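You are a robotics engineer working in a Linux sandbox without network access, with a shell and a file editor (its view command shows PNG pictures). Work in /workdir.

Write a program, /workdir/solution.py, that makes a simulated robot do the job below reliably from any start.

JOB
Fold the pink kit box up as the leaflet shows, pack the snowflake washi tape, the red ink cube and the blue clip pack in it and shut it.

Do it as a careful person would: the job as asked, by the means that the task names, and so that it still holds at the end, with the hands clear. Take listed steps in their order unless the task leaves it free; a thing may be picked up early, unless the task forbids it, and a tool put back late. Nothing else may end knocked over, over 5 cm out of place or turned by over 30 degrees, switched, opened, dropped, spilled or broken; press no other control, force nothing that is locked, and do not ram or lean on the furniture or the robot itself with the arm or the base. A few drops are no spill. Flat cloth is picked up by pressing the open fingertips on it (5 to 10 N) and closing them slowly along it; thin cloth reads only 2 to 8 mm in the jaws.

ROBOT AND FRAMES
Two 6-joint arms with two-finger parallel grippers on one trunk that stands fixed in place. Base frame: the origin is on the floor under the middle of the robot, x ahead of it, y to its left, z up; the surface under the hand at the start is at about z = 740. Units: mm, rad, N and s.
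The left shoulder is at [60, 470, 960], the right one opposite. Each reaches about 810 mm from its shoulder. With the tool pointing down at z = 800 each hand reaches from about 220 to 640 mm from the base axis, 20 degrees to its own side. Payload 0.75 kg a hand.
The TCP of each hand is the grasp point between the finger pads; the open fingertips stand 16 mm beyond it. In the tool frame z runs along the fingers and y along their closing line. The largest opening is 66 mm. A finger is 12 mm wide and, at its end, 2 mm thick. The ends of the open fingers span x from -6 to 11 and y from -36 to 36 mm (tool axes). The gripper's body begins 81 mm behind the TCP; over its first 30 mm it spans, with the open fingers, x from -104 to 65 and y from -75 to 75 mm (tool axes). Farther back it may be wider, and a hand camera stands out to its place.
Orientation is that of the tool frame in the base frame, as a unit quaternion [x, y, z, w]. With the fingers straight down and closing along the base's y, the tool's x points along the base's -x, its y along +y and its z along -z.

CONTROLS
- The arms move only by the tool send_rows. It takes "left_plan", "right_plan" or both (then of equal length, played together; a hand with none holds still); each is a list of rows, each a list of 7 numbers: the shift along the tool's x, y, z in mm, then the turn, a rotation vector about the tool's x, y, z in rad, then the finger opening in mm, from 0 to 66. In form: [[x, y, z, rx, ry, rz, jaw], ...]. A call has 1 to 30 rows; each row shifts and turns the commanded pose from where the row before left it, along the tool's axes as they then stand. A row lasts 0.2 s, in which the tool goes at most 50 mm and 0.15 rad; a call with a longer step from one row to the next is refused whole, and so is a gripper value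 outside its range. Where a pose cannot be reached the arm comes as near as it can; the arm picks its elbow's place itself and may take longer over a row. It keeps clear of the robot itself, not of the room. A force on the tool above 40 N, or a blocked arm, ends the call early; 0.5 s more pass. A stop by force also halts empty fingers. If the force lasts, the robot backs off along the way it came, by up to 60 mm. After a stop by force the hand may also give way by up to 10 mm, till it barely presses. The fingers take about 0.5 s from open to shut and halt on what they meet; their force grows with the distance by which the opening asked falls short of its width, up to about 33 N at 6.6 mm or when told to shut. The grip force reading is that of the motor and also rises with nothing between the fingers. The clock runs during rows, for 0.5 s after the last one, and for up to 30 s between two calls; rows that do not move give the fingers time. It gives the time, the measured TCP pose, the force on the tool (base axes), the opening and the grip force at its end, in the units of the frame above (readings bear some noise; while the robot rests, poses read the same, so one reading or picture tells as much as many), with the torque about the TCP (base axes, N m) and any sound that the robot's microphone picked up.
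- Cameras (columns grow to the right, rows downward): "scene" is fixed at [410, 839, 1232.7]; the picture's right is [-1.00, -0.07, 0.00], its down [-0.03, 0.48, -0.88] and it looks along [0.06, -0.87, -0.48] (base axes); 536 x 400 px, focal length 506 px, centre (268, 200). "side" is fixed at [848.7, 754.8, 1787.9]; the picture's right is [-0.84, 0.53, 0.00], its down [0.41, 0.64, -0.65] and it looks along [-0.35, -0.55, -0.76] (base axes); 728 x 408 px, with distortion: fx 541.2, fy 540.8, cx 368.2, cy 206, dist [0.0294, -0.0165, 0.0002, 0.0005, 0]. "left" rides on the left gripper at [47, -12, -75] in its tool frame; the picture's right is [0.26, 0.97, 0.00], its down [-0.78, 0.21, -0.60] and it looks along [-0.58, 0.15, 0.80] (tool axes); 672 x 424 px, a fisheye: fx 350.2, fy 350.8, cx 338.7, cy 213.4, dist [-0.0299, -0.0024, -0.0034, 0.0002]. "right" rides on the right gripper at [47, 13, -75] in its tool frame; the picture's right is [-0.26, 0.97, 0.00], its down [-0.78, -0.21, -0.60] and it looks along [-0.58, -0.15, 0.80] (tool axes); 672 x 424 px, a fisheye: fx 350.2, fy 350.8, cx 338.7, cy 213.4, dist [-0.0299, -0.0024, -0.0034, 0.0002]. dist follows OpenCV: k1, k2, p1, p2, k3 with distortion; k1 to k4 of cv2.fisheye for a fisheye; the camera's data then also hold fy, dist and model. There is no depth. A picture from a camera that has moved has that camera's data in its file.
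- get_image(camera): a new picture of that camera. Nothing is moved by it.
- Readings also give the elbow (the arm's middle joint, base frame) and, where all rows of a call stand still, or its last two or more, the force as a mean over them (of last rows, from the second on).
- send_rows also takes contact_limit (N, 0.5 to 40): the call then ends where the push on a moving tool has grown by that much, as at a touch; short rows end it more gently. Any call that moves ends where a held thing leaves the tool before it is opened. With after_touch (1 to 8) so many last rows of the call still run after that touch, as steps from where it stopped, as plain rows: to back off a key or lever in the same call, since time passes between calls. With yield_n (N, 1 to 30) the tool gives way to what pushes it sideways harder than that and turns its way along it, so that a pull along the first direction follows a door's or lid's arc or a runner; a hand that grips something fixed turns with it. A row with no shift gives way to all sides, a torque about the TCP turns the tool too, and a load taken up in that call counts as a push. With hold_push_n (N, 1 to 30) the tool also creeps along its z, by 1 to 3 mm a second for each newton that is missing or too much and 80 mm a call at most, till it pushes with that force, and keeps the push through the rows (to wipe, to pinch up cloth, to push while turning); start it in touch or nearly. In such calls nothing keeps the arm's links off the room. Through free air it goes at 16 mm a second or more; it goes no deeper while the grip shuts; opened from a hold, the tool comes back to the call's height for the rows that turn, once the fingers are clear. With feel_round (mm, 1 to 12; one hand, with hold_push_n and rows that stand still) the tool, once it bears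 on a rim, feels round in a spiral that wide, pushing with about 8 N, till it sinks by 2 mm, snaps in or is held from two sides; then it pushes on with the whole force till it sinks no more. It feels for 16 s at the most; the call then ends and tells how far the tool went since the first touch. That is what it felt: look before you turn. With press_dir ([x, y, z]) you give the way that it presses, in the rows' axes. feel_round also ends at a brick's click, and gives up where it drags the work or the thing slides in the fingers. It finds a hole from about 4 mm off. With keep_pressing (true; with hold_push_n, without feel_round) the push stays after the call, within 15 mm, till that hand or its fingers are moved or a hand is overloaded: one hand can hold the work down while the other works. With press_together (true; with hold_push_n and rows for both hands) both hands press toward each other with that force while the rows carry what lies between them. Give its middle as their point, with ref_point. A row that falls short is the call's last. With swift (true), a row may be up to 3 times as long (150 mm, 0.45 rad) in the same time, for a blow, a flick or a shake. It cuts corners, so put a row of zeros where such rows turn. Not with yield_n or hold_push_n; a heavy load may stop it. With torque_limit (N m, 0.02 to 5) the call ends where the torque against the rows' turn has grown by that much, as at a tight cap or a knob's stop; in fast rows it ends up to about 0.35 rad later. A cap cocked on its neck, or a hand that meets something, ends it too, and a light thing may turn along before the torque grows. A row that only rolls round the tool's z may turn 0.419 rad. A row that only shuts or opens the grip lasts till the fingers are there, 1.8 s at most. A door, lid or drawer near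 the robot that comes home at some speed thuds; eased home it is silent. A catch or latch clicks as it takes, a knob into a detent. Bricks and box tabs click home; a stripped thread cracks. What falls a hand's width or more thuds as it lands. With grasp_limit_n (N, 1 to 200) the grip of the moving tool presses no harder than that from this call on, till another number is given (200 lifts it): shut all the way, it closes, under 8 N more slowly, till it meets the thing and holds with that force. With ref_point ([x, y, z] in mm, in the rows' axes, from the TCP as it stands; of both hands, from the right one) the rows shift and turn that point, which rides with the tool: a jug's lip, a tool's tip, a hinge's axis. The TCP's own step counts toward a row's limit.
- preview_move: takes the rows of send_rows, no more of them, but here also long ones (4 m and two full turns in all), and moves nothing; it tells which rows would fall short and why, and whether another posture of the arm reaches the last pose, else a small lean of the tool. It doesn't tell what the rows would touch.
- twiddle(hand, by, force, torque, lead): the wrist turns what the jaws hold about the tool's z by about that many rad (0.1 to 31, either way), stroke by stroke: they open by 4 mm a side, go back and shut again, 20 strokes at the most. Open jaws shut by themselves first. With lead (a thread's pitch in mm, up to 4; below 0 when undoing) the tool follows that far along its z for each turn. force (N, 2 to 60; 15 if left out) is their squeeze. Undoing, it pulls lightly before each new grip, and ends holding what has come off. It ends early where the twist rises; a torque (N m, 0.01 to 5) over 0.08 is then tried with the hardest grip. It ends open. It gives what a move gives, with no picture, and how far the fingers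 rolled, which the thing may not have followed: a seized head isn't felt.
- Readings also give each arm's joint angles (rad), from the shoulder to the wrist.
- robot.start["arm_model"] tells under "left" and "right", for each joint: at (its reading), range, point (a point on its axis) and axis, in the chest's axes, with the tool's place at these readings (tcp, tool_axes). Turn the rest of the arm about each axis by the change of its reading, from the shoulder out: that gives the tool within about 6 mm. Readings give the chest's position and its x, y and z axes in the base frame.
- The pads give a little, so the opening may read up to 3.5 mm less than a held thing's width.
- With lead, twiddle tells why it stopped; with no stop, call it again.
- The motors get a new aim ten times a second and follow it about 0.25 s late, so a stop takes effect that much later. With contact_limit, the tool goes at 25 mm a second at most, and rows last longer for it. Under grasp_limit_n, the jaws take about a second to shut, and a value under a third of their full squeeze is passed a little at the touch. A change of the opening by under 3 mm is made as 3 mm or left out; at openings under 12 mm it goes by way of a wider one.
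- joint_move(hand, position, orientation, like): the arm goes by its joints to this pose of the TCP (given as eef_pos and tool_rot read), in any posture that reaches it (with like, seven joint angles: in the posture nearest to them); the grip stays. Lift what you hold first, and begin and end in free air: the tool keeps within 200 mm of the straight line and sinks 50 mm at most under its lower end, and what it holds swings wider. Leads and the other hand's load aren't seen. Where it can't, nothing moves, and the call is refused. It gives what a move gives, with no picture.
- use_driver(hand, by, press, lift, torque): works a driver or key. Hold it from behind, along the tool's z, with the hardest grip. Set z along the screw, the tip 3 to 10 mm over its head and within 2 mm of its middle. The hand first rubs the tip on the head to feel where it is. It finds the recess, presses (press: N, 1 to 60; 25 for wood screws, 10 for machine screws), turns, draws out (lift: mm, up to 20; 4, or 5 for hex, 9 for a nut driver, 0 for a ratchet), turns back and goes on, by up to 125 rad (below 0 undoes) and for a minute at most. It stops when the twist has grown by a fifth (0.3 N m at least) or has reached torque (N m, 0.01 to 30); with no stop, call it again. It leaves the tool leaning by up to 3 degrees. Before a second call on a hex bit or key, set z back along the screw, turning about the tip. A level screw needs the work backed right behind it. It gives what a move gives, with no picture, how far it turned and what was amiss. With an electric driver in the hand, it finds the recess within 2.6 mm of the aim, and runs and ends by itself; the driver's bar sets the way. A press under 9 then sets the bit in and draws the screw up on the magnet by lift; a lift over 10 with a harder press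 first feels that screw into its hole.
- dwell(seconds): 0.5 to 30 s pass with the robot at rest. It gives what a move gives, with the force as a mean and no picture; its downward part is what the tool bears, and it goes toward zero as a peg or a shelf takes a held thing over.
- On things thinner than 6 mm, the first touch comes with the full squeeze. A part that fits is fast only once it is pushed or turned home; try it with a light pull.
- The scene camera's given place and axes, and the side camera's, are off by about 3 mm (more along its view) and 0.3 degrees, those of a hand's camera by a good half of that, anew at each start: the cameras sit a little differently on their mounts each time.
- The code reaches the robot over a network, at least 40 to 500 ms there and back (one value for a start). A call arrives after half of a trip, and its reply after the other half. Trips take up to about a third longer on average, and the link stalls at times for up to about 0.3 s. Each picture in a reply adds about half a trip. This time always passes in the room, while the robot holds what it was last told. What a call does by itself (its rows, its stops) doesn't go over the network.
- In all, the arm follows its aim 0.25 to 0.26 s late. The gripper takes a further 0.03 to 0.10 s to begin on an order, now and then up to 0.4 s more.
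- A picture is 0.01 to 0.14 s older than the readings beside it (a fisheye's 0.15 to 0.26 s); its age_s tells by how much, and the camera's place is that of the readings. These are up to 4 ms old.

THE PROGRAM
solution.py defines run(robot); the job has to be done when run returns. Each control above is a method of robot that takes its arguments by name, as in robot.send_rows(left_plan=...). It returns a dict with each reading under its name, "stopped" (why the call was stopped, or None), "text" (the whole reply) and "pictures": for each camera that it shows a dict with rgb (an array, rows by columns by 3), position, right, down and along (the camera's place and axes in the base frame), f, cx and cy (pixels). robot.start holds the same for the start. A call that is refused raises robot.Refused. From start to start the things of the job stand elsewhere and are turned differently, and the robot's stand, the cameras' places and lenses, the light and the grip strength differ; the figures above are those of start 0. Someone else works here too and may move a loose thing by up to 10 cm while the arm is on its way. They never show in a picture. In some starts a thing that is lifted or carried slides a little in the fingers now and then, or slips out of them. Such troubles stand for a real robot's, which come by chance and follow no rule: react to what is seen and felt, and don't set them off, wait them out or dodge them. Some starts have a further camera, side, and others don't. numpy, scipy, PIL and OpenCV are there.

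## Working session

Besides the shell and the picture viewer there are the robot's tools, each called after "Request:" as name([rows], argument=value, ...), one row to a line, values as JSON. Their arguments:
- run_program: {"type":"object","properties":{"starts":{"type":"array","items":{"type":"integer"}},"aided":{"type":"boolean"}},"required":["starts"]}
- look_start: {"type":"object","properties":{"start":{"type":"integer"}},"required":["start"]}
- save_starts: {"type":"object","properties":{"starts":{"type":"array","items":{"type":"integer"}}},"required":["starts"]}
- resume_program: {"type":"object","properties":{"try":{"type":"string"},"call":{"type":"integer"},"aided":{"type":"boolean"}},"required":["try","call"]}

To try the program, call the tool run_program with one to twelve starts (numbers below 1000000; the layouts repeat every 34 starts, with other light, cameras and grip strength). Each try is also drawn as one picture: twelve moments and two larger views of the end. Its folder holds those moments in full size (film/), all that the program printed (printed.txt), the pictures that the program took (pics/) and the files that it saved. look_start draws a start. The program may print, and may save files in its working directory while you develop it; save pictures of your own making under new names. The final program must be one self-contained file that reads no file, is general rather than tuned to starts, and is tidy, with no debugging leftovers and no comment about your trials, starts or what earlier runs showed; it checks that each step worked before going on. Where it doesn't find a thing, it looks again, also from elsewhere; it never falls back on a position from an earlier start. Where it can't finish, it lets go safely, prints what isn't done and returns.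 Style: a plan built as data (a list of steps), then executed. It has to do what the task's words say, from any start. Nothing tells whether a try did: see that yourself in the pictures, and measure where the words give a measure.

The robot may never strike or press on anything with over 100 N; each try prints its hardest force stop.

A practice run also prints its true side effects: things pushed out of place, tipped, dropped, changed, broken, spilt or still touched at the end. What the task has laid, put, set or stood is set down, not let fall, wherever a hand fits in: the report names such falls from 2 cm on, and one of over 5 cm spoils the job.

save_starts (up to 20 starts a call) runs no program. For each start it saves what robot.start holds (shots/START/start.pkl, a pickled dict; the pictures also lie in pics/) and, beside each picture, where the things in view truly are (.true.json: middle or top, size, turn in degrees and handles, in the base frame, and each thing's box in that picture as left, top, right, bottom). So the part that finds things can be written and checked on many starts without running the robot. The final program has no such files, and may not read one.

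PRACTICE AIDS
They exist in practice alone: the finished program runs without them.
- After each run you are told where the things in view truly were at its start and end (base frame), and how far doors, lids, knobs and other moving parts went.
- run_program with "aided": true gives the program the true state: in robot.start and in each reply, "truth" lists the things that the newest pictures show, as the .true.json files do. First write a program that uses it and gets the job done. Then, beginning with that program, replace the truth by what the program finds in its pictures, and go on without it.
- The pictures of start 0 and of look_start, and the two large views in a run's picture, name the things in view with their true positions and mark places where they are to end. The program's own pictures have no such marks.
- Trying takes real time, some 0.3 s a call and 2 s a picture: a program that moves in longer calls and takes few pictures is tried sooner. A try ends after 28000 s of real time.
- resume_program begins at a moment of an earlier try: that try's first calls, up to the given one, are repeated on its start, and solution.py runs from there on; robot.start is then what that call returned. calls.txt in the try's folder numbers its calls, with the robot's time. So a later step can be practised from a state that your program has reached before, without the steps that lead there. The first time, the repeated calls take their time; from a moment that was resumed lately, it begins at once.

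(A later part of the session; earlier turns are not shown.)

```bash
cd /workdir; sed -n 1,370p src/f_skills.py
```

```text
# ---------------------------------------------------------------- Ways about a crease

@dataclass
class Crease:
    """Places and hand poses about a crease. Angles count from the flat panel, as the fold's do; with back, the
    panel stays put and the rest of the box turns about it."""
    name: str
    back: bool = False
    flip: int = 1
    pitch: float = 76.0
    gap: float = 40.0
    tilt: float = 0.0

    def placed(self, frames):
        parent, hinge, outward, _ = PANELS[self.name]
        R, t = frames[parent]
        self.out, self.up = R @ [*outward, 0] * (-1 if self.back else 1), R[:, 2]
        self.origin, axis = t + R @ [*hinge, 0], np.cross(self.out, self.up)
        self.axis = axis if axis[2] > 0 else -axis
        return self

    def ray(self, angle):
        return self.out * cos(angle) + self.up * sin(angle)

    def point(self, radius, angle, outside=CARD / 2):
        return self.origin + radius * self.ray(angle) + outside * self.ray(angle - 90)

    def finger(self, point, push=np.zeros(3), pitch=None, gap=None):
        """The open hand astride the crease, with its outer fingertip at a point and its fingers at a pitch."""
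        pitch, gap = self.pitch if pitch is None else pitch, self.gap if gap is None else gap
        lever = gap / 2 * self.ray(pitch - 90)
        R = tool_axes(-self.ray(pitch), self.flip * self.ray(pitch - 90)) @ ry(np.radians(self.tilt))
        return Way(point - lever + 5 * abs(sin(self.tilt)) * self.ray(pitch), R, gap, push, lever)

    def beside(self, length):
        return self.finger(self.point(length + 8, 0), -2 * UP)

    def against(self, length, force):
        return [self.finger(self.point(length, 0), -2 * UP - share * force * self.out) for share in (0.2, 1)]

    def lifting(self, length, force, last):
        """The fingertip pushes on the edge of a flat panel and takes it up by friction."""
        arcs = np.cumsum(np.minimum(np.arange(1, 99), 5.0))
        angles = np.degrees(arcs / length)
        return [self.finger(self.point(length, a), 120 / length * self.ray(a + 90) - force * self.ray(a))
                for a in angles[angles < last]]

    def sweeping(self, length, force, first, last):
        """The finger carries the edge of a raised panel up on its pad, then pushes the panel over with its tip."""
        ways, start = [], min(13.0, length * sin(first))
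        low, high = np.degrees(np.arcsin(np.array([start, 33]) / length))
        angles = np.r_[np.arange(low, high, np.degrees(1.8 / length)), np.arange(high, last - 1, np.degrees(3.5 / length + 0.03)), last]
        for a in angles[angles > first - 2]:
            point = self.point(length, a) - np.interp(a, (25, 55), (start, 13)) * self.ray(max(a, self.pitch))
            push = np.interp(a, (0, 90), (50, 150)) / length * self.ray(a + 90) - np.interp(a, (35, 60), (force, 0)) * self.ray(a)
            ways.append(self.finger(point, push))
        return ways

    def pinching(self, radius, angle, height, jaw=0.0):
        """The fingers come down along a rising crease and hold its panel by the faces."""
        R = tool_axes(-self.axis * cos(self.tilt) - self.ray(angle) * sin(self.tilt), self.flip * self.ray(angle + 90))
        return Way(self.point(radius, angle, 0) + height * self.axis, R, jaw)

    def tipping(self, along, angle, jaw=0.0):
        """The fingers hold an ear that stands by the crease, with the tray tipped over the crease by an angle."""
        point = self.point(2.0, angle, -19) + along * np.cross(self.out, self.up)
        R = tool_axes(-self.ray(angle + 90), self.flip * self.ray(angle)) @ ry(np.radians(self.tilt))
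        return Way(point, R, jaw, -min(7.0, angle / 3) * UP)

    def inner_wall(self, wall, top, over, radius, outside=0.0):
        """A point of the inner wall, for folds of the front wall, of its top, and of top and inner wall together."""
        return (self.point(47.1, wall, 0) + 6.7 * self.ray(wall + top) + radius * self.ray(wall + over)
                + outside * self.ray(wall + over - 90))

    def creasing(self, wall, over, jaw=0.0):
        """The fingers hold the inner wall and the wall top by their faces."""
        return replace(self.finger(self.inner_wall(wall, over, over, -4.7), pitch=wall + over, gap=0), jaw=jaw)

    def rolling(self, wall, over):
        """The inner fingertip takes the inner wall up and over the front wall, which the outer fingertip backs."""
        folds = [*np.linspace((wall - 8, over - 8), (90, 90), 18), *np.linspace((90, 93), (90, 153), 21)]
        ways = []
        for wall, over in folds:
            point = self.inner_wall(wall, min(over, 90), over, np.interp(over, (115, 150), (35, 39)), CARD / 2)
            pitch = np.interp(over, (90, 115, 153), (50, 62, 94))
            gap = 56 if over <= 90 else (CARD / 2 - (point - self.origin) @ self.out) / sin(pitch)
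            push = -np.interp(over, (55, 90, 125, 150), (0, 9, 9, 3)) * self.up
            ways.append(self.finger(point + gap * self.ray(pitch - 90), push, pitch, gap))
        return [replace(way, lever=np.zeros(3)) for way in ways]

    def clicking(self, pitch, jaw=0.0):
        """The fingers squeeze the front wall and the inner wall together low down."""
        return replace(self.finger(self.point(9.5, 90, -3.4), -2 * self.up, pitch, 0), jaw=jaw)

    def on_lid(self, wall, lid, radius, outside=CARD / 2):
        return self.point(46.9, wall, 0) + radius * self.ray(wall + lid) + outside * self.ray(wall + lid - 90)

    def shutting(self, wall, lid, radius=48.0, pitch=48.0):
        """The upper fingertip pushes the lid over, and the lower one comes to back the wall."""
        point, gap = self.on_lid(wall, lid, radius), 56.0
        pitch = max(pitch, np.degrees(np.arcsin((CARD / 2 - (point - self.origin) @ self.out) / gap)) if lid > 44 else 0)
        way = self.finger(point + gap * self.ray(pitch - 90), 110 / radius * self.ray(wall + lid + 90), pitch, gap)
        return replace(way, lever=-way.lever)

    def swinging(self, wall, lid, last):
        """From behind the leaning lid till the back wall stands and the lid is folded to an angle."""
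        first = [np.interp(wall + lid, (52, 75), values) for values in ((118, 42), (12, 30))]
        keys = np.array([(wall - 9, lid, *first), (80, max(lid, 10) + 6, 42, 33), (91, 44, 42, 36), (91, last, 48, 48)])
        return [self.shutting(*key) for a, b in zip(keys, keys[1:]) for key in np.linspace(a, b, 7)[:-1]] + [self.shutting(*keys[-1])]

    def from_front(self, point, push=np.zeros(3), pitch=22.0):
        """Shut fingers that reach in from the box's front, with their lower edges level."""
        R = tool_axes(self.ray(-pitch), np.cross(self.up, self.out))
        return Way(point, R, 0.0, push)

    def on_flap(self, lid, flap, radius):
        over = 90 + lid + flap
        return self.from_front(self.on_lid(90, lid, 122.8, 0) + radius * self.ray(over) + 3 * self.ray(over - 90), 3 * self.ray(over + 90))


LOCKED = {"front wall": 89.5, "wall top": 89, "inner wall": 90.5, "left side": 89, "right side": 89,
          "left front ear": 90, "right front ear": 90}
SHUT = {"back wall": 88, "lid": 92, "lid flap": 86}
SPRUNG = [{"back wall": 50, "lid": lid, "lid flap": 52} for lid in (32, 50)] + [{"back wall": 86, "lid": 72, "lid flap": 60}]
WINGS = ("left lid wing", "right lid wing")

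# Where to press on a flat panel to tow the blank, and how little the blank then swings round (a radius of gyration).
TOW_SPOTS = {"base": (0, 0, 600), "inner wall": (0, -142, 280), "lid": (0, 175, 400),
             "left front ear": (-100, -90, 135), "right front ear": (100, -90, 135),
             "left lid wing": (-92, 188, 150), "right lid wing": (92, 188, 150)}


def resting(folded):
    """The angle to which a crease springs back from a fold."""
    return 0.68 * (folded - 21)


def towed(place, spot, shifts):
    """The blank's places along the way when it is towed at a spot by each of some shifts."""
    point, arm = complex(*spot[:2]), complex(spot[0], spot[1] - 40)
    start, yaw = complex(*place[:2]) + point * np.exp(1j * place[2]), np.full(len(shifts), place[2])
    places = []
    for share in np.linspace(0.1, 1, 10):
        yaw = yaw + (np.conj(arm * np.exp(1j * yaw)) * shifts / 10).imag / (abs(arm) ** 2 + spot[2] ** 2)
        centre = start + share * shifts - point * np.exp(1j * yaw)
        places.append(np.c_[centre.real, centre.imag, yaw])
    return np.array(places)


# ---------------------------------------------------------------- Skills

class Folder(Body):
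    """What the hands can do with the box."""

    def __init__(self, robot):
        super().__init__(robot)
        self.farthest, self.wing_folds, self.packed = None, {}, []

    def at(self, x, y, z):
        return np.array([*self.belief.place[:2], TABLE]) + self.along(x, y, z)

    def along(self, x, y, z):
        return rz(self.belief.place[2]) @ [x, y, z]

    def card(self, but=()):
        """Points of all that stands up from the table, leaving out some panels or goods."""
        places = {**self.things, **{name: self.slot(name) for name in self.packed}}
        goods = [np.linspace(top, np.roll(top, 1, 0), 3, endpoint=False).reshape(-1, 3)
                 for name, place in places.items() if name in GOODS and name not in but
                 for top in [THINGS[name].outline(place, self.floor_under(place) + THINGS[name].size[2])]]
        return np.concatenate([raised_card(self.belief.frames(), but)] + goods)

    def slot(self, name):
        return np.array([*self.at(*SLOTS[name], 0)[:2], self.belief.place[2] + np.pi / 2])

    def in_box_frame(self, points):
        return (np.asarray(points)[..., :2] - self.belief.place[:2]) @ rz(self.belief.place[2])[:2, :2]

    def floor_under(self, place):
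        if (abs(self.in_box_frame(place)) < PANELS["base"][3][1]).all():
            return TABLE + CARD
        return TABLE + THINGS[BOARD].size[2] * (BOARD in self.things and THINGS[BOARD].margin(self.things[BOARD], place) > 0)

    def swept(self, *folds):
        """Points of raised card in each of some states of folding."""
        return np.concatenate([raised_card(panel_frames(self.belief.place, {**self.belief.angles, **fold})) for fold in folds])

    def go(self, hand, way):
        """Takes a hand through free air, by a detour if the straight way has no room."""
        arm, card, others = self.arms[hand], self.card(), [self.arms[OTHER[hand]].aim]
        start, parked = arm.aim, replace(PARKED[hand], jaw=way.jaw)
        if start is way:
            return
        routes = [[way]] + [climb(hand, start, z) + by + climb(hand, way, z)[::-1] + [way]
                            for by in ([], [parked]) for z in (90, 150, 230, 290)]
        best = (-np.inf, [])
        for route in routes:
            steps = [step for a, b in zip([start] + route, route) for step in swing(hand, a, b, b is way)]
            low = min(step.p[2] for step in steps) - min(start.p[2], way.p[2], TABLE + 45) + 5
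            best = max(best, (min(passage(hand, [start] + steps, card, others), low, 3), steps), key=lambda pair: pair[0])
            if best[0] >= 3:
                break
        if best[0] < 0: print('   go: tight', best[0])
        self.play({hand: best[1]}, free=True)

    def touch_down(self, hand, way):
        steps = self.arms[hand].landing(way)
        self.go(hand, steps[0].moved(25 * UP))
        self.move(hand, steps[0], speed=60, free=True)
        self.move(hand, *steps[1:], speed=20)

    def press_down(self, hand, way):
        """Sets the fingertips on a surface, follows it if it lies higher or lower than was thought, and tells by how much."""
        arm = self.arms[hand]
        self.touch_down(hand, way)
        for _ in range(3):
            miss = (arm.pose[0] - arm.aim.p)[2]
            if abs(miss) > 2.5:
                self.move(hand, replace(arm.aim, p=arm.aim.p + miss * UP), speed=30)
        if abs(arm.aim.p[2] - way.p[2]) > 16:
            raise Trouble("the fingertips did not land where they should")
        return arm.aim.p[2] - way.p[2]

    def park(self):
        for hand in sorted(HANDS, key=lambda hand: -self.arms[hand].aim.p[2]):
            self.go(hand, PARKED[hand])

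    def rise(self, hand, height=60):
        way = self.arms[hand].aim
        self.move(hand, way.moved(0), way.moved(8 * UP), way.moved(height * UP - 3 * UP), way.moved(height * UP), free=True)

    def together(self, hand, *ways, speed=120, **options):
        """Moves a hand while the other, which holds the card down, bears against most of its push."""
        steps, hold = self.arms[hand].line(ways, speed), self.arms[OTHER[hand]].aim
        bearing = [replace(hold, push=hold.push * UP - 0.65 * step.push * [1, 1, 0]) for step in steps]
        self.play({hand: steps, OTHER[hand]: bearing}, **options)

    def best_hold(self, hand, spots, force, card, others):
        """The place and attitude in which a hand can hold the card down with most room, and that room."""
        ways = [(touching(spot, R, -force * UP), lean) for spot in spots for lean, R in attitudes((0, 15, 30, 42))]
        return max(((room(hand, [way], card, others) - lean / 20, way) for way, lean in ways), key=lambda pair: pair[0])

    def tray_hold(self, reach=-47.0, force=14.0):
        """The right hand's fingers lie on top of the front wall, which leaves the lid all its room."""
        way = Crease("back wall").placed(self.belief.frames()).from_front(self.at(0, -59, 50.5), -force * UP)
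        depth = reach + 59
        lever = way.R @ [5 + 0.37 * depth, 0, -depth]
        return replace(way, p=way.p - lever, lever=lever, jaw=20)

    def view_from(self, target, attitude, distance=140.0):
        return Way(target + attitude @ [35 + distance / 4, 0, -distance], attitude)

    def near_part(self, hand):
        """A point of the box that a hand can well look at."""
        points = card_points(self.belief.frames())
        nearest = points[np.linalg.norm(points - SHOULDER[hand] - [400, 0, 0], axis=1).argmin()]
        return nearest + 60 * unit(self.at(0, 30, 0) - nearest)

    def calibrate(self, hand):
        """Looks at the box in three attitudes that differ, which shows the offsets of the arm's joints."""
        target, seen = self.near_part(hand), 0
        self.go(OTHER[hand], PARKED[OTHER[hand]])
        toward = np.degrees(np.arctan2(*(SHOULDER[hand] - target)[1::-1]))
        for side, lean, roll in ((0, 10, 0), (70, 25, 70), (-70, 25, -70)):
            ways = [self.view_from(target, leaning(toward + side * k, lean + more, toward + 180 + roll * j))
                    .moved(back * np.array([cos(toward), sin(toward), 0.3]))
                    for back in (0, 70, 140, 210) for more in (0, 15) for k in (1, 0.5) for j in (1, 0.5)]
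            way = next((way for way in ways if room(hand, [way], self.card(), [self.arms[OTHER[hand]].aim]) > 3), None)
            if way:
                self.go(hand, way)
                seen += self.look(hand)
        if seen < 2:
            raise Trouble(f"the {hand} hand's camera does not show the box")

    def plan_drag(self, hand, start, end, force, riding=()):
        """The room that a hand has to slide something, with the goods that ride on it, and its poses on the way."""
        card, fixed = self.card(), self.card(riding if riding else HINGES)
        paths = [(lean, [touching(p, R, -force * UP) for p in np.linspace(start, end, 4)])
                 for lean, R in attitudes((0, 15, 30, 42))]
        return max(((min(room(hand, path[:1], card), room(hand, path, fixed)) - lean / 4, path) for lean, path in paths),
                   key=lambda pair: pair[0])

    def drag(self, hand, path):
        """Presses shut fingertips on something flat and slides it along the table."""
        self.go(OTHER[hand], PARKED[OTHER[hand]])
        height, way = self.press_down(hand, path[0]), unit(path[-1].p - path[0].p)
        first, last = self.arms[hand].aim, replace(path[-1], p=path[-1].p + 6 * way + height * UP)
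        pull = first.push + 0.5 * np.linalg.norm(first.push) * way
        self.move(hand, replace(first, push=pull), replace(last, push=pull), last, speed=60)
        self.rise(hand)

    def take_view(self, hand, target, distance=140.0, leans=(0, 20, 40)):
        """A picture of a place by a hand's camera, from the roomiest side; none if no side has room."""
        card, others, now = self.card(), [self.arms[OTHER[hand]].aim], self.arms[hand].aim
        ways = [(self.view_from(target, R, distance), lean) for lean, R in attitudes(leans, 45)]
        score = lambda way, lean: min(room(hand, [way], card, others), 12) - lean / 10 - np.linalg.norm(rotvec(now.R.T @ way.R))
        way, lean = max(ways, key=lambda pair: score(*pair))
        if score(way, lean) < -20:
            return None
        self.go(hand, way)
        return self.picture(hand)

    def survey(self, hand, target, guesses=({},)):
        """Looks at a part of the box with a hand's camera, and tells whether it was seen."""
        view = self.take_view(hand, target)
        return view is not None and self.belief.update(view, guesses)

    def plan_tow(self, goal):
        """The hand and the path that bring the box nearest to a goal, and where it will then be."""
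        place, frames, plans = self.belief.place, self.belief.frames(), []
        points = cv2.convexHull(card_points(frames)[:, :2].astype(np.float32))[:, 0]
        outline = (points[:, 0] + 1j * points[:, 1] - complex(*place[:2])) * np.exp(-1j * place[2])
        far = lambda y: np.maximum(FAR_EDGE, self.farthest[0] + 8 - 0.15 * abs(y - self.farthest[1]))
        near = np.clip(self.farthest[0] - 490, 130, STAND_EDGE)
        trespass = lambda p: np.max([p.real - far(p.imag), near - p.real, BOARD_LINE + 8 - p.imag], 0)
        allowed = max(0, trespass(points[:, 0] + 1j * points[:, 1]).max())
        grid = np.linspace(-1, 1, 41) * abs(np.linspace(-1, 1, 41)) * 260
        shifts = (grid[:, None] + 1j * grid).ravel()
        for name, spot in TOW_SPOTS.items():
            start = frames[name][0] @ [*spot[:2], CARD / 2] + frames[name][1]
            if frames[name][0][2, 2] < cos(6) or start[2] > TABLE + 9 or start[0] < TABLE_EDGE:
                continue
            places = towed(place, spot, shifts)
            swept = (places[..., 0] + 1j * places[..., 1])[1::4, :, None] + np.exp(1j * places[1::4, :, 2:]) * outline
            miss = np.hypot(np.linalg.norm(places[-1, :, :2] - goal[:2], axis=1), 500 * wrap(places[-1, :, 2] - goal[2]))
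            beyond = np.maximum(trespass(swept) - allowed, 0).max((0, 2))
            ends = start + np.c_[shifts.real, shifts.imag, 0 * miss]
            for hand in HANDS:
                reach = np.maximum(*(np.linalg.norm((p - SHOULDER[hand])[..., :2], axis=-1) for p in (start, ends)))
                cost = miss + 20 * beyond + 20 * np.maximum(reach - 660, 0) + reach / 50
                cost += 20 * np.maximum(TABLE_EDGE + 10 - ends[:, 0], 0)
                i = cost.argmin()
                plans.append((cost[i], hand, start, ends[i], places[-1, i]))
        for _, hand, start, end, place in sorted(plans, key=lambda plan: plan[0]):
            spare, path = self.plan_drag(hand, start, end, 12)
            if spare > -6:
                return hand, path, place
        raise Trouble("there is no room to slide the box")

    def tow(self, goal):
        hand, path, place = self.plan_tow(goal)
        self.drag(hand, path)
        self.belief.expect_place(place, 8 + np.linalg.norm(path[-1].p - path[0].p) / 10)
        self.look(self.fixed_cameras[0])
        return hand, 0.5 * path[-1].p + 0.5 * self.at(0, 0, 0)

    def carry_tray(self, goal):
        """Takes the locked tray by its front wall and slides it toward a place."""
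        def path(flip, tilt, pitch, goal):
            creases = [Crease("front wall", flip=flip, tilt=tilt).placed(panel_frames(place, self.belief.angles))
                       for place in np.linspace(self.belief.place, goal, 4)]
            return [replace(c.clicking(pitch), p=c.point(30, 90, -3.4), push=np.zeros(3)) for c in creases]
        goal = self.belief.place + (goal - self.belief.place - [0, 0, 2 * np.pi * np.round((goal - self.belief.place)[2] / 2 / np.pi)])
        card, plans = self.card(["front wall", "left side", "right side"]), []
        for share in (1, 0.5):
            end = self.belief.place + share * (goal - self.belief.place)
            paths = [(abs(tilt) / 8 + abs(pitch - 90) / 4, path(flip, tilt, pitch, end))
                     for flip in (1, -1) for tilt in (-30, -15, 0, 15, 30) for pitch in (90, 78)]
            plans += [(min(room(hand, ways[:1], card), room(hand, ways, card[:0])) - cost + 20 * share - 20, hand, ways, end)
                      for hand in HANDS for cost, ways in paths]
        spare, hand, ways, end = max(plans, key=lambda plan: plan[0])
        if spare < -18:
            raise Trouble("there is no room to take the tray")
        self.go(OTHER[hand], PARKED[OTHER[hand]])
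        self.go(hand, ways[0].moved(60 * UP, jaw=40))
        self.move(hand, ways[0].moved(0, jaw=40), speed=60, free=True)
        self.move(hand, *ways[:1] * 3)
        self.check_pinch(hand)
        self.move(hand, *[way.moved(3 * UP) for way in ways], ways[-1], speed=60)
        self.move(hand, *[ways[-1].moved(0, jaw=40)] * 2, ways[-1].moved(60 * UP, jaw=40), free=True)
```

```bash
cd /workdir; sed -n 371,740p src/f_skills.py
```

```text
        self.belief.expect_place(end, 10)
        return hand, self.at(0, 0, 30)

    def off_station(self, station):
        """How far the box is from a station, in mm, with its turn counted in."""
        miss = self.belief.place - station
        return max(np.hypot(*miss[:2]), 160 * abs(wrap(miss[2])))

    def bring_box(self, station):
        """Slides the box to a place."""
        for _ in range(14):
            if self.off_station(station) < 13:
                return
            locked = self.belief.angles["inner wall"] > 70
            if not self.survey(*(self.carry_tray if locked else self.tow)(station)):
                self.find_box()
        raise Trouble("the box would not slide to its place")

    def overviews(self):
        """Sets of pictures of the table: by the fixed cameras, then from high above by each hand."""
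        self.park()
        yield [self.picture(camera) for camera in self.fixed_cameras]
        for hand, ys in (("left", (250, 100)), ("right", (-100, 50))):
            views = [self.take_view(hand, np.array([400, y, TABLE]), 300, (0, 15)) for y in ys]
            self.park()
            yield [view for view in views if view]

    def find_box(self, guesses=({},), reach=130):
        """Looks for the box round its last known place, first from afar and then from near by."""
        old, states = self.belief.place, [{**self.belief.angles, **guess} for guess in guesses]
        turns = np.arange(-45, 50, 5) if self.belief.angles["left side"] > 20 else np.arange(-180, 180, 5)
        for views in self.overviews():
            place, number = search_box(views, states, old[:2], reach, old[2] + np.radians(turns))
            self.belief.expect_place(place, 12)
            self.belief.expect_folds(guesses[number], 12)
            for view in views:
                if view.camera not in HANDS:
                    self.belief.update(view)
            for hand in sorted(HANDS, key=lambda hand: np.linalg.norm(self.at(0, 0, 0) - SHOULDER[hand])):
                if any(self.survey(hand, target, guesses) for target in (self.at(0, 0, 20), self.near_part(hand))):
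                    return
                self.go(hand, PARKED[hand])
        self.belief.expect_place(old, 12)
        raise Trouble("the box is not to be seen")

    def check_pinch(self, hand):
        if self.arms[hand].opening < 0.9:
            raise Trouble("the fingers do not hold the card")

    def plan_pair(self, crease, ways, spots, card, swept=np.zeros((0, 3)), tilts=(-38, -22, 0, 22, 38)):
        """The room, the hand and its attitude for work at a crease, and how the other hand holds the card down."""
        frames, plans = self.belief.frames(), []
        creases = [replace(crease, flip=flip, tilt=tilt).placed(frames) for flip in (1, -1) for tilt in tilts]
        options = [(room(hand, ways(c), card) - abs(c.tilt) / 8, hand, c) for hand in (HANDS if spots else ["left"]) for c in creases]
        for spare, hand, c in sorted(options, key=lambda option: -option[0])[:4]:
            if not spots:
                plans.append((room(hand, ways(c), card, [self.tray_hold()]) - abs(c.tilt) / 8, hand, c, self.tray_hold()))
            elif spare > -10:
                rest, hold = self.best_hold(OTHER[hand], [self.at(x, y, CARD) for x, y in spots], 20, np.vstack([card, swept]), ways(c))
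                plans.append((min(spare, rest), hand, c, hold))
        spare, hand, crease, hold = max(plans, key=lambda plan: plan[0], default=(-99, None, None, None))
        print('   plan', round(spare), hand, crease and (crease.name, crease.flip, crease.tilt))
        if spare < -8:
            raise Trouble("there is no room for both hands")
        return hand, crease, hold

    def take_up(self, hand, ready, hold):
        """Brings the hands to work: one waits and looks while the other holds the card down."""
        spot = self.in_box_frame(hold.p)
        self.go(OTHER[hand], PARKED[OTHER[hand]])
        self.go(hand, ready)
        self.confirm_box(hand)
        self.press_down(OTHER[hand], replace(hold, p=self.at(*spot, hold.p[2] - TABLE)))
        self.belief.loosen_place(1.5)
        self.look(hand)

    def confirm_box(self, hand):
        """Makes sure that the box lies where it was thought to, looking from elsewhere too if need be."""
        before, way = self.belief.place, self.arms[hand].aim
        self.belief.loosen_place(3)
        if not self.look(hand):
            seen = self.survey(hand, self.at(0, 0, 20))
            self.go(hand, way)
            if not seen:
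                raise Trouble("the box is not where it was")
        if self.off_station(before) > 15:
            raise Trouble("the box has moved")

    def let_up(self, hand):
        way = self.arms[hand].aim
        self.move(hand, way.moved(0), way.moved(12 * UP), speed=20)
        self.move(hand, way.moved(-70 * way.R[:, 2]), free=True)

    def find_edge(self, hand, crease, length, reach, force):
        """Sets a fingertip on the table beside a panel and slides it against the edge."""
        arm = self.arms[hand]
        self.touch_down(hand, crease.placed(self.belief.frames()).beside(length))
        crease.origin += UP * np.clip((arm.pose[0] - arm.aim.p)[2], -3, 5)
        self.together(hand, *crease.against(reach, force), speed=20)

    def lift_edge(self, crease, length, force, last, spots):
        """Takes up a flat edge by friction and lays it down again, which starts a fold."""
        frames = self.belief.frames()
        points = card_points(frames) - crease.placed(frames).origin
        swept = points[points @ crease.out > 20] @ turn(np.cross(crease.out, UP) * np.radians(last)).T + crease.origin
        ways = lambda c: [c.beside(length), c.beside(length).moved(90 * UP)] + c.lifting(length, 0, last)[::-7]
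        hand, crease, hold = self.plan_pair(crease, ways, spots, self.card(), swept)
        self.take_up(hand, crease.beside(length).moved(90 * UP), hold)
        arm = self.arms[hand]
        self.find_edge(hand, crease, length, length, force)
        crease.origin += crease.out * np.clip((arm.pose[0] - arm.aim.p) @ crease.out, -6, 6)
        lift = crease.lifting(length, force, last)
        self.together(hand, *lift)
        self.together(hand, *lift[:len(lift) // 3:-2])
        self.together(hand, arm.aim.moved(10 * crease.out), arm.aim.moved(10 * crease.out + 40 * UP))
        self.let_up(OTHER[hand])
        self.go(hand, crease.beside(length).moved(90 * UP))
        self.belief.expect_place(self.belief.place, 4)
        self.belief.expect_fold(crease.name, 15, 10)
        self.look(hand, [{crease.name: a} for a in (3, 20)])

    def start_side(self, side):
        """Starts a side's fold: it is held flat while the rest of the blank is tilted up by its far edge."""
        opposite = self.belief.angles[f"{OTHER[side]} side"]
        length, force = 153 + (47.3 * cos(min(opposite, 16)) if opposite < 45 else 1), 3.5 if 4 < opposite < 45 else 7
        self.lift_edge(Crease(f"{side} side", back=True), length, force, 40, [(-96.5 * MIRROR[OTHER[side]], 0)])

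    def start_front_wall(self):
        """Starts the front wall's fold: the tray is held by an ear and tipped over the wall, which lies on the table."""
        frames, card = self.belief.frames(), self.card(["left side", "right side"])
        ways = lambda c, along: [c.tipping(along, 0, WIDE).moved(100 * UP)] + [c.tipping(along, a) for a in np.linspace(0, 46, 10)]
        options = [(Crease("front wall", True, flip, tilt=tilt).placed(frames), along)
                   for flip in (1, -1) for tilt in (-12, 0, 12) for along in (-45, 45)]
        spare, crease, along = max(((room("right", ways(c, along), card) - abs(c.tilt) / 4, c, along) for c, along in options),
                                   key=lambda plan: plan[0])
        print('   plan', round(spare), crease.flip, crease.tilt, along)
        self.go("left", PARKED["left"])
        self.go("right", ways(crease, along)[0])
        self.confirm_box("right")
        ready, *tips = ways(crease.placed(self.belief.frames()), along)
        self.move("right", tips[0].moved(45 * UP, jaw=34), tips[0].moved(0, jaw=34), speed=60, free=True)
        self.move("right", *tips[:1] * 4)
        self.check_pinch("right")
        self.move("right", *tips, speed=40)
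        self.wait(4)
        self.move("right", *tips[::-1], speed=50)
        self.move("right", *[tips[0].moved(0, jaw=26)] * 2, tips[0].moved(45 * UP, jaw=26), ready, free=True)
        self.belief.expect_place(self.belief.place, 6)
        self.belief.expect_fold("front wall", 15, 10)
        self.survey("right", self.at(0, -90, 10), [{"front wall": a} for a in (3, 20)])

    def fold_up(self, name, length, last, spots):
        """Sweeps a panel that stands off the table over to an angle and holds it there till the crease has set."""
        ways = lambda c: [c.beside(length), c.beside(length).moved(90 * UP)] + c.sweeping(length, 0, 40, last)[::-5]
        hand, crease, hold = self.plan_pair(Crease(name), ways, spots, self.card([name]),
                                            self.swept({name: last}, {name: 0.8 * last}))
        self.take_up(hand, crease.beside(length).moved((length + 43) * UP), hold)
        angle = self.belief.angles[name]
        crease.placed(self.belief.frames())
        if angle < 30:
            self.find_edge(hand, crease, length, length * cos(min(angle, 16)), 7 * 47 / length)
            sweep = crease.sweeping(length, 7 * 47 / length, angle, last)
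        else:
            sweep = crease.sweeping(length, 0, angle - 10, last)
            self.move(hand, sweep[0].moved(8 * crease.out + 40 * UP), sweep[0].moved(8 * crease.out))
        self.together(hand, *sweep)
        self.wait(6)
        self.together(hand, *[way.moved(0) for way in crease.sweeping(length, 0, last / 2, last)[::-3]])
        way = self.arms[hand].aim
        self.together(hand, way.moved(8 * crease.out), way.moved(8 * crease.out + 50 * UP),
                      crease.beside(length).moved((length + 43) * UP))
        self.belief.expect_fold(name, 0.6 * last, 15)
        self.look(hand, [{name: a} for a in (5, 25, 50, 80, 105)])
        self.let_up(OTHER[hand])

    def turn_round(self, name, radius, height, last, spots, tilts, upright=None):
        """Pinches a panel along its crease and turns it, while the other hand holds the box down."""
        first, true = self.belief.angles[name], lambda c: replace(c).placed(self.belief.frames())
        held = lambda c: replace(c).placed(panel_frames(self.belief.place, {**self.belief.angles, **(upright or {})}))
        turning = lambda c, first, last, n: [held(c).pinching(radius, a, height) for a in np.linspace(first, last, n)]
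        off = lambda way, distance, jaw: way.moved(-distance * way.R[:, 2], jaw=jaw)
        astride = lambda c: true(c).pinching(radius, first, height, 32)
        ways = lambda c: [off(astride(replace(c, tilt=c.tilt / 2)), 75, WIDE), off(astride(c), 30, 32)] + turning(c, first, last, 7)
        hand, crease, hold = self.plan_pair(Crease(name), ways, spots, self.card([PANELS[name][0]]), self.card(), tilts)
        self.take_up(hand, ways(crease)[0], hold)
        turns = turning(crease, first, last, 20)
        self.move(hand, off(astride(crease), 30, 32), astride(crease), speed=60, free=True)
        self.move(hand, turns[0].moved(0, jaw=12), turns[0], turns[0], turns[0])
        self.check_pinch(hand)
        self.move(hand, *turns)
        self.wait(5)
        self.check_pinch(hand)
        self.move(hand, *turning(crease, last, 0.6 * last, 9))
        way = self.arms[hand].aim
        self.move(hand, off(way, 0, 26), off(way, 0, 26), off(way, 40, 26), off(way, 75, WIDE), free=True)
        self.let_up(OTHER[hand])
        self.belief.expect_fold(name, resting(last), 3)
        return hand

    def fold_ear(self, name):
        side, end = PANELS[name][0], np.sign(PANELS[name][1][1])
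        self.turn_round(name, 42, 2, 146, [(0, -end * y) for y in (45, 90, 135)], (-12, 0, 12), {side: 90})
        self.belief.expect_fold(side, self.belief.angles[side], 3)

    def fold_wing(self, name):
        """Folds a wing so far that it springs back to square, and farther each time that it has not."""
        last = self.wing_folds.get(name)
        last = self.wing_folds[name] = min(170, last + (91 - self.belief.angles[name]) / 0.68) if last else 156
        hand = self.turn_round(name, 32, 33, last, (), (30, 36))
        self.belief.expect_fold(name, resting(last), 6)
        for fold in ("back wall", "lid", "lid flap"):
            self.belief.expect_fold(fold, self.belief.angles[fold], 4)
        self.belief.loosen_place(2)
        self.look(hand)
        self.go(hand, PARKED[hand])
        R, t = self.belief.frames()[name]
        self.survey(OTHER[hand], t + R @ [*PANELS[name][1], 0])

    def fold_flap(self, last):
        """Pinches the flap and bends it while the lid is drawn back."""
        def pinch(c, back, fold, jaw=0.0):
            angles = self.belief.angles
            c = replace(c).placed(panel_frames(self.belief.place, {**angles, **{n: angles[n] - back for n in ("back wall", "lid")}}))
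            return replace(c.finger(c.point(17, fold, 0), pitch=fold, gap=0), jaw=jaw)
        off = lambda way, jaw: way.moved(-70 * way.R[:, 2], jaw=jaw)
        start = lambda: (0, self.belief.angles["lid flap"])
        back = (self.belief.angles["back wall"] + self.belief.angles["lid"] - 36) / 2
        bending = lambda c: [pinch(c, *folds) for folds in np.linspace(start(), (back, last), 8)]
        ways = lambda c: [off(bending(c)[0], WIDE)] + bending(c)
        hand, crease, hold = self.plan_pair(Crease("lid flap"), ways, (), self.card(["lid flap", "lid"]), self.card())
        self.take_up(hand, ways(crease)[0], hold)
        self.move(hand, pinch(crease, *start(), 36), speed=80, free=True)
        self.move(hand, *bending(crease)[:1] * 3)
        self.check_pinch(hand)
        self.move(hand, *bending(crease), speed=60)
        self.wait(5)
        eased = pinch(crease, back, 0.56 * last)
        raised = replace(pinch(crease, 2, 0.56 * last, 40), R=eased.R)
        self.move(hand, pinch(crease, back, 0.8 * last), eased, eased.moved(0, jaw=40), eased.moved(0, jaw=40), raised, speed=60)
        self.move(hand, off(raised, WIDE), free=True)
        self.let_up(OTHER[hand])
        for name in ("back wall", "lid"):
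            self.belief.expect_fold(name, self.belief.angles[name] - 3, 4)
        self.belief.expect_fold("lid flap", 0.56 * last, 6)
        self.go(hand, PARKED[hand])
        self.survey(OTHER[hand], self.at(0, 80, 90))

    def crease_wall_top(self):
        """Pinches the inner wall and bends it on the front wall, which gives way outward meanwhile."""
        wall = self.belief.angles["front wall"]
        ways = lambda c: [c.creasing(*folds) for folds in np.linspace((wall, 0), (12, 98), 8)]
        near = lambda c: c.creasing(wall, 0, WIDE).moved(80 * c.ray(wall))
        hand, crease, hold = self.plan_pair(Crease("front wall"), lambda c: [near(c)] + ways(c), [(0, 92), (0, 135)], self.card(["front wall"]))
        self.take_up(hand, near(crease), hold)
        wall = self.belief.angles["front wall"]
        self.move(hand, crease.placed(self.belief.frames()).creasing(wall, 0, 36), speed=80, free=True)
        self.move(hand, *[crease.creasing(wall, 0)] * 3)
        self.check_pinch(hand)
        self.move(hand, *ways(crease), speed=50)
        self.wait(5)
        self.move(hand, crease.creasing(25, 80), crease.creasing(32, 55), speed=50)
        self.move(hand, *[crease.creasing(32, 55, 36)] * 2, crease.creasing(32, 55, WIDE).moved(80 * UP))
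        self.belief.expect_folds({"front wall": 35, "wall top": 48, "inner wall": 4}, 8)
        self.let_up(OTHER[hand])
        self.survey(hand, self.at(0, -80, 30))

    def roll_over(self):
        """Rolls the inner wall over the front wall and the ears, and pinches it till its tabs click."""
        angles = self.belief.angles
        ways = lambda c: c.rolling(angles["front wall"], angles["wall top"] + angles["inner wall"])
        hand, crease, hold = self.plan_pair(Crease("front wall"), lambda c: ways(c)[::-4], [(0, 92)],
                                            self.card(["front wall", "left front ear", "right front ear"]))
        self.take_up(hand, ways(crease)[0].moved(20 * crease.out + 40 * UP), hold)
        roll = ways(crease.placed(self.belief.frames()))
        self.move(hand, roll[0].moved(10 * crease.out), roll[0].moved(0), free=True)
        self.move(hand, *roll[:18])
        for i in range(18, 39, 7):
            self.move(hand, *roll[i:i + 7])
        for _ in range(3):
            self.move(hand, *[crease.clicking(pitch) for pitch in (91, 88, 85, 82, 80)])
            self.move(hand, *[crease.clicking(pitch) for pitch in (84, 88, 92, 94, 90)])
            locked = 6 < self.arms[hand].opening < 11
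            if locked:
                break
        self.move(hand, *[crease.clicking(90, 30)] * 2, crease.clicking(90, 30).moved(80 * UP), free=True)
        self.let_up(OTHER[hand])
        if not locked:
            raise Trouble("the inner wall's tabs did not go home")
        self.belief.expect_folds(LOCKED, 0.5)
        self.survey(hand, self.at(0, -40, 30))

    def swing_lid(self, last):
        """Holds the tray, stands the back wall up and pushes the lid over to an angle."""
        ways = lambda c: c.swinging(self.belief.angles["back wall"], self.belief.angles["lid"], last)
        ready = lambda c: ways(c)[0].moved(-50 * ways(c)[0].R[:, 2] + 30 * UP)
        hand, crease, hold = self.plan_pair(Crease("back wall"), lambda c: [ready(c)] + ways(c)[::3] + [c.shutting(91, 88).moved(5 * UP)], (), self.card(["back wall"]), tilts=(0,))
        self.take_up(hand, ready(crease), hold)
        swing = ways(crease.placed(self.belief.frames()))
        self.move(hand, swing[0].moved(0), free=True)
        for part in (swing[:7], swing[7:13], swing[13:]):
            self.together(hand, *part, speed=60)
        return crease, swing

    def lid_blocked(self):
        arm = self.arms["left"]
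        return np.linalg.norm(arm.force) > 10 and (arm.pose[0] - arm.aim.p) @ self.along(0, 1, 1) > 6

    def leave_lid(self, crease, swing):
        """Lets the lid spring back on the left hand's finger, and takes the hand away."""
        self.move("left", *[way.moved(0) for way in swing[:1:-1]], swing[2].moved(50 * crease.out + 30 * UP))

    def stand_back_wall(self):
        """Sets the back wall's crease fully and starts the lid's, so that the lid comes to rest nearly upright."""
        crease, swing = self.swing_lid(58)
        self.wait(6)
        self.leave_lid(crease, swing)
        self.let_up("right")
        self.belief.expect_fold("back wall", 48, 4)
        self.belief.expect_fold("lid", 28, 6)
        self.survey("right", self.at(0, 80, 70))

    def tuck_flap(self, crease, angle):
        """Pushes the flap in to an angle while the lid comes down, and tells whether it has passed the front wall."""
        backing = lambda lid: replace(crease.shutting(91, lid), push=crease.shutting(91, lid).push - 3 * crease.out)
        self.move("left", crease.shutting(91, 62), speed=30)
        tuck = [crease.on_flap(62, a, 35) for a in np.linspace(40, angle, 18)]
        self.move("right", tuck[0].moved(-25 * crease.out + 10 * UP), tuck[0].moved(0), free=True)
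        self.play({"right": tuck, "left": [crease.shutting(91, 62).toward(backing(62), share) for share in np.linspace(0, 1, 18)]})
        for lids in np.arange(63, 78).reshape(3, 5):
            flaps, radii = np.interp(lids, (70, 77), (angle, angle - 10)), np.interp(lids, (68, 77), (35, 19))
            self.play({"left": list(map(backing, lids)), "right": list(map(crease.on_flap, lids, flaps, radii))})
        way = self.arms["right"].aim
        self.play({"left": [crease.shutting(91, 78)], "right": [way.moved(-8 * crease.out + 2 * UP)]})
        self.move("right", way.moved(-30 * crease.out + 5 * UP), way.moved(-30 * crease.out + 40 * UP))
        self.move("left", *[crease.shutting(91, lid) for lid in (80, 84)], speed=30)
        return not self.lid_blocked()

    def shut_lid(self):
        """Swings the lid down, tucks its flap in behind the front wall, presses it home and looks that it stays."""
        crease, swing = self.swing_lid(56)
        if self.lid_blocked():
            self.leave_lid(crease, swing)
            self.belief.expect_fold(min(WINGS, key=self.belief.angles.get), 82, 0.3)
            raise Trouble("a wing does not go into the box")
        self.let_up("right")
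        if not any(self.tuck_flap(crease, angle) for angle in (111, 120)):
            self.leave_lid(crease, swing)
            raise Trouble("the flap does not go into the box")
        self.move("left", crease.shutting(91, 88), speed=30)
        press = self.tray_hold(-35, 0).moved(1.5 * UP)
        self.move("right", press.moved(35 * UP), press.moved(5 * UP))
        self.move("right", press, press, press, speed=20)
        self.let_up("left")
        self.let_up("right")
        self.belief.expect_folds(SHUT, 12)
        self.go("left", PARKED["left"])
        self.wait(5)
        self.belief.expect_folds(SPRUNG[1], 12)
        self.belief.loosen_place(4)
        if not self.survey("right", self.at(0, -20, 50), [SHUT] + SPRUNG):
            self.find_box([SHUT] + SPRUNG)
```

```bash
cd /workdir; cat lg.py ov.py lk.py harness.py x0.py x5.py build.sh; python lg.py 050 5 | tail -40
```

```text
"lg.py RUN START [steps...] : summary or the detail of some steps"
import sys,glob,re
f=sorted(glob.glob(f'/workdir/runs/{sys.argv[1]}*_start{sys.argv[2]}/log.txt'))[-1];L=open(f).read().split('\n');want=set(sys.argv[3:]);cur=None
if not want:
    o=''
    for l in L:
        m=re.match(r'== (\d+) .*call (\d+)',l)
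        if m: o+=f' [{m[1]}@{m[2]}]'
        elif l.startswith('While'): o+=' !'+l.split(': ',1)[1][:45]
        elif 'FAIL' in l and 'look' in l: o+=' x'+l.split()[1]+':'+l.split()[4]
        elif l.startswith('   !') and 'click' not in l: o+=' ?'+l[5:60]
        elif l.startswith('== end'): o+='\n'+l
        elif 'go: tight' in l: o+=' tight'+l.split()[-1][:4]
        elif l.startswith('Traceback'): o+=' TRACEBACK'
    print(sys.argv[2],o)
for l in L:
    m=re.match(r'== (\w+)',l)
    if m: cur=m[1]
    if cur in want: print(l[:165])
import sys,glob,cv2,numpy as np
run=sorted(glob.glob(f'/workdir/runs/{sys.argv[1]}*'))[-1];ims=[]
for n in sys.argv[2:]:
    for f in sorted(glob.glob(f'{run}/ov_{int(n):04d}_*.jpg'))[:1]:
        im=cv2.resize(cv2.imread(f),(672,424));cv2.putText(im,n,(5,18),0,0.6,(0,255,255),2);ims.append(im)
ims+=[ims[0]*0]*(len(ims)%2)
im=np.vstack([np.hstack(ims[i:i+2]) for i in range(0,len(ims),2)]);k=1 if len(ims)<=4 else 0.8
cv2.imwrite('/workdir/v/a.png',cv2.resize(im,None,fx=k,fy=k,interpolation=cv2.INTER_AREA))
"lk.py: helpers for saved looks"
import pickle,cv2,glob,numpy as np,sys
src='\n\n'.join(open(f).read() for f in sorted(glob.glob('/workdir/src/*.py')));exec(compile(src,'src','exec'))
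np.set_printoptions(precision=1,suppress=True,linewidth=200)
def load(f):
    d=pickle.load(open(f,'rb'));pic=dict(d['pic']);pic['rgb']=cv2.imdecode(pic['rgb'],1)
    B=Belief(d['mounts']);B.x,B.P=d['x'].copy(),d['P'].copy();return View(d['camera'],pic),B,d
def truth(d):
    T=d['T'];b=T['pink kit box'];return np.array([*b['centre'][:2],np.radians(b['yaw'])]),{n:T[n]['now'] if n in T else 0. for n in HINGES}
def overlay(v,frames,span=4):
    im=v.rgb.copy();i,p,_,_=visible_edges(frames,v.eye)
    for u in v.project(p):
        if abs(u).max()<2000: cv2.circle(im,tuple((u*8).astype(int)),7,(0,0,255),-1,cv2.LINE_AA,3)
    i,p,m,g,n=v.card_edges(frames,span)
    for u,mm in zip(v.project(p),m): cv2.circle(im,tuple((u*8).astype(int)),8,(0,200,0) if abs(mm)<1.5 else (255,120,0),-1,cv2.LINE_AA,3)
    return im
def mask(v):
    im=v.rgb//3;im[v.card>0]=(255,255,255);im[(v.hidden>0)]//=np.uint8(2);im[(v.hidden>0),2]=160;return im
def sheet(ims,cols=2,w=672,h=424,k=1):
    ims=[cv2.resize(i,(w,h)) for i in ims];ims+=[ims[0]*0]*(-len(ims)%cols)
    im=np.vstack([np.hstack(ims[i:i+cols]) for i in range(0,len(ims),cols)]);cv2.imwrite('/workdir/v/a.png',cv2.resize(im,None,fx=k,fy=k,interpolation=cv2.INTER_AREA)[...,::-1])

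# ================= dev harness
import pickle,os,builtins,traceback,sys as _sys,time as _time
np.set_printoptions(precision=1,suppress=True,linewidth=200)
_LOG=open('log.txt','a')
def print(*a,**k):
    builtins.print(*a,**k,file=_LOG,flush=True)
    if a and str(a[0]).startswith(('Not done','The box is')): builtins.print(str(a[0])[:70])
def _short(n): return 'flap' if n=='lid flap' else 'lid' if n=='lid' else ''.join(w[0] for w in n.split())
LAST={};TN={'washi tape':'snowflake washi tape','ink cube':'red ink cube','clip pack':'blue clip pack','board':'goods board'}
class Spy:
    def __init__(s,robot,n=0): s.r=robot;s.start=robot.start;s.Refused=robot.Refused;s.n=n;s.T={};s.t=0;s.note(robot.start)
    def note(s,r):
        s.t=r.get('t',s.t);s.last=r
        for t in r.get('truth',[]): s.T[t['name'].replace('pink kit box ','')]=t
    def __getattr__(s,name):
        f=getattr(s.r,name)
        def g(**k):
            s.n+=1;r=f(**k);s.note(r)
            extra=[l for l in r['text'].split('\n') if not l.startswith(('left_','right_','t:','chest','truth'))and l.strip()]
            if name!='get_image' and (r['stopped'] or any(w in ' '.join(extra) for w in('short','ound','click','commanded','heard'))): print('   !',s.n,' | '.join(e for e in extra if 'joints allow' not in e)[:230])
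            return r
        return g
def show(body,tag,hand=None):
    s=body.robot;b=s.T.get('pink kit box');B=body.belief;o=f"{s.n} {tag}"
    if b: o+=f" {b['centre'][0]:.0f},{b['centre'][1]:.0f},{b['yaw']:.0f} "+(f"z{b['centre'][2]-741:.0f} t{b['tilt']} " if b['centre'][2]>742.5 else '')+' '.join(f"{_short(n)}={t['now']:.0f}" for n,t in s.T.items() if 'now' in t and abs(t['now']-LAST.get(n,0))>0.9)
    LAST.update({n:t['now'] for n,t in s.T.items() if 'now' in t and abs(t['now']-LAST.get(n,0))>0.9})
    if hand:
        a=body.arms[hand];R=rz(B.place[2]);f=lambda v:','.join(f'{x:.0f}' for x in v);o+=f" |@{f(R.T@(a.pose[0]-[*B.place[:2],740]))} e {f(R.T@(a.pose[0]-a.aim.p))} F {f(R.T@a.force)} o{a.opening}"
    print(o)
def overlay(v,frames,span=4):
    im=v.rgb.copy();i,p,_,_=visible_edges(frames,v.eye)
    for u in v.project(p):
        if abs(u).max()<2000: cv2.circle(im,tuple((u*8).astype(int)),7,(0,0,255),-1,cv2.LINE_AA,3)
    i,p,m,g,n=v.card_edges(frames,span)
    for u,mm in zip(v.project(p),m): cv2.circle(im,tuple((u*8).astype(int)),8,(0,200,0) if abs(mm)<1.5 else (255,120,0),-1,cv2.LINE_AA,3)
    return im
_update=Belief.update;SPY=[None]
def _upd(B,view,guesses=({},)):
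    pre=(B.x.copy(),B.P.copy());ok=_update(B,view,guesses);s=SPY[0];n=s.n;tag=f'{n:04d}_{view.camera}'
    bad=' '.join(f"{_short(k)}={a:.0f}"+(f"/{s.T[k]['now']:.0f}" if k in s.T else '') for k,a in B.angles.items() if (abs(a-s.T[k]['now'])>(1.5 if 'wing' in k else 4.5) if k in s.T else abs(a)>3))
    pic=dict(view.data);pic['rgb']=cv2.imencode('.png',view.rgb)[1]
    if not ok or any(abs(a-s.T[k]['now'])>8 for k,a in B.angles.items() if k in s.T) or B.quality[0]<0.68*B.quality[1]:
        pickle.dump(dict(camera=view.camera,pic=pic,x=pre[0],P=pre[1],mounts=B.mounts,guesses=guesses,T=dict(s.T)),open(f'look_{tag}.pkl','wb'))
    cv2.imwrite(f'ov_{tag}.jpg',overlay(view,B.frames())[...,::-1])
    b=s.T.get('pink kit box');e=np.array([*(B.place[:2]-b['centre'][:2]),np.degrees(wrap(B.place[2]-np.radians(b['yaw'])))]) if b else B.place*[1,1,57.3]
    print(f"   look {n} {view.camera} {'ok' if ok else 'FAIL'} {B.quality[0]}/{B.quality[1]} s{B.surprise:.0f} {e} {bad}");return ok
Belief.update=_upd
_spot=Worker.spot
def _sp(b,view,name,span):
    ok=_spot(b,view,name,span);t=b.robot.T.get(TN[name]);p=b.things.get(name)
    e=np.array([*(p[:2]-t['centre'][:2]),np.degrees(p[2])-t.get('yaw',0)]) if t and ok else p
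    if ok:
        im=view.rgb.copy();fl=TABLE if name==BOARD else b.floor_under(p)
        for z in(fl,fl+THINGS[name].size[2]): cv2.polylines(im,[np.clip(view.project(THINGS[name].outline(p,z)),-999,2000).round().astype(np.int32)],True,(255,255,0))
        cv2.imwrite(f'ov_{b.robot.n:04d}_{name.split()[-1]}.jpg',im[...,::-1])
    print(f"   spot {b.robot.n} {view.camera} {name} {'ok' if ok else 'FAIL'} {b.quality[0]:.2f}/{b.quality[1]:.2f} {e}",t and [round(c) for c in t['centre']]);return ok
Worker.spot=_sp
def save(body,tag):
    A={h:{k:(vars(v) if k=='aim' else v) for k,v in vars(a).items() if k!='belief'} for h,a in body.arms.items()}
    rest={k:v for k,v in vars(body).items() if k not in('robot','belief','arms','taken_from')}
    pickle.dump(dict(B=vars(body.belief),A=A,rest=rest,n=body.robot.n,T=body.robot.T),open(f'ck_{tag}.pkl','wb'))
def begin(robot,ck=None):
    if not ck:
        SPY[0]=Spy(robot);return _Worker(SPY[0])
    d=pickle.load(open(ck,'rb'));b=_Worker.__new__(_Worker);b.things={};b.taken_from=None;b.wing_folds={};b.packed=[];vars(b).update(d['rest']);SPY[0]=b.robot=Spy(robot,d['n']);b.robot.T={**d['T'],**b.robot.T}
    b.belief=Belief.__new__(Belief);vars(b.belief).update(d['B']);b.arms={}
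    for h,v in d['A'].items():
        a=b.arms[h]=Arm.__new__(Arm);a.in_doubt=False;vars(a).update(v);a.aim=Way(**v['aim']);a.belief=b.belief
    return b
_play=Body.play;QUIET={'touch_down','let_up'}
def _pl(b,steps,free=False,**o):
    f=_sys._getframe(1)
    while f.f_code.co_name in('move','play','_pl','together','rise'): f=f.f_back
    try: _play(b,steps,free,**o)
    finally:
        if not free and f.f_code.co_name not in QUIET: show(b,f"{f.f_code.co_name[:9]}:{f.f_lineno} {list(steps)[0][0]}",list(steps)[0])
Body.play=_pl
_carry=carry_out;_Worker=Worker;_run=run;_ALL=list(PLAN);_T0=_time.time()
def carry_out(b,step):
    if _sys._getframe(1).f_code.co_name!='run': return _carry(b,step)
    i=next(k for k,s in enumerate(_ALL) if s is step);save(b,i);print(f'== {i} {step.what}: call {b.robot.n} t {b.robot.t:.0f} real {_time.time()-_T0:.0f}')
    ok=_carry(b,step);show(b,'-> '+('done' if ok else 'FAILED'))
    if step is PLAN[-1]: save(b,i+1)
    return ok
def drive(robot,first=0,last=99,ck=None,prepare=None):
    global Worker
    b=begin(robot,ck);PLAN[:]=_ALL[first:last];Worker=lambda robot:b
    if prepare: prepare(b)
    try: _run(robot)
    except Exception: print(traceback.format_exc());builtins.print(traceback.format_exc()[-400:])
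    print(f'== end: call {b.robot.n} t {b.robot.t:.0f} real {_time.time()-_T0:.0f}',' '.join(f"{_short(n)}={t['now']:.0f}" for n,t in b.robot.T.items() if 'now' in t))
def run(robot): drive(robot)
def prep(b): b.board_home=np.array([403,-205,np.radians(63)]);b.farthest=np.array([562,380,0])
def run(robot): drive(robot,21,99,'/workdir/runs/045_start29/ck_flap.pkl',prep)
#!/bin/bash
cd /workdir; python - "$@" <<'P'
import sys,glob
parts=[open(f).read().rstrip()+'\n' for f in sorted(glob.glob('src/*.py'))]
s='\n\n'.join(parts)+''.join('\n'+open(f).read() for f in sys.argv[1:])
open('solution.py','w').write(s);compile(s,'solution.py','exec');print(len(s.split('\n')),'lines')
P
5  [0@0] [1@21] [2@44] [3@94] [4@112] [5@139] [6@158] [7@186] [8@202] [9@219] [10@235] [11@251] [12@262] [13@280] [14@297] [15@316] [16@378] [17@397] x400:11/67 x402:170/289 !the box is not where it was x415:12/69 x423:11/61 [18@433] x444:68/119 x452:49/103 [19@465] x468:42/85 x476:39/82 x486:114/193 [20@489] [21@508] [22@532] [23@548] [24@564] x594:0/54 x596:155/319 !the box is not where it was x607:107/309 x609:48/97 x615:15/48 x623:13/48 x652:71/136 x654:76/189 !the box is not where it was x663:84/143 x665:70/149 x667:67/179 x673:76/138 x675:71/165 !the box is not where it was x684:83/149 x686:55/146 x688:62/163 x694:68/133 x696:67/167 !the box is not where it was x705:91/158 x707:68/152 x709:61/171 x715:72/130 x717:57/139 !the box is not where it was
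== end: call 722 t 1686 real 1709 rs=90 rfe=90 fw=89 wt=93 rbe=87 iw=86 bw=51 ls=90 lfe=90 lbe=87 rlw=91 llw=92 lid=52 flap=3
```

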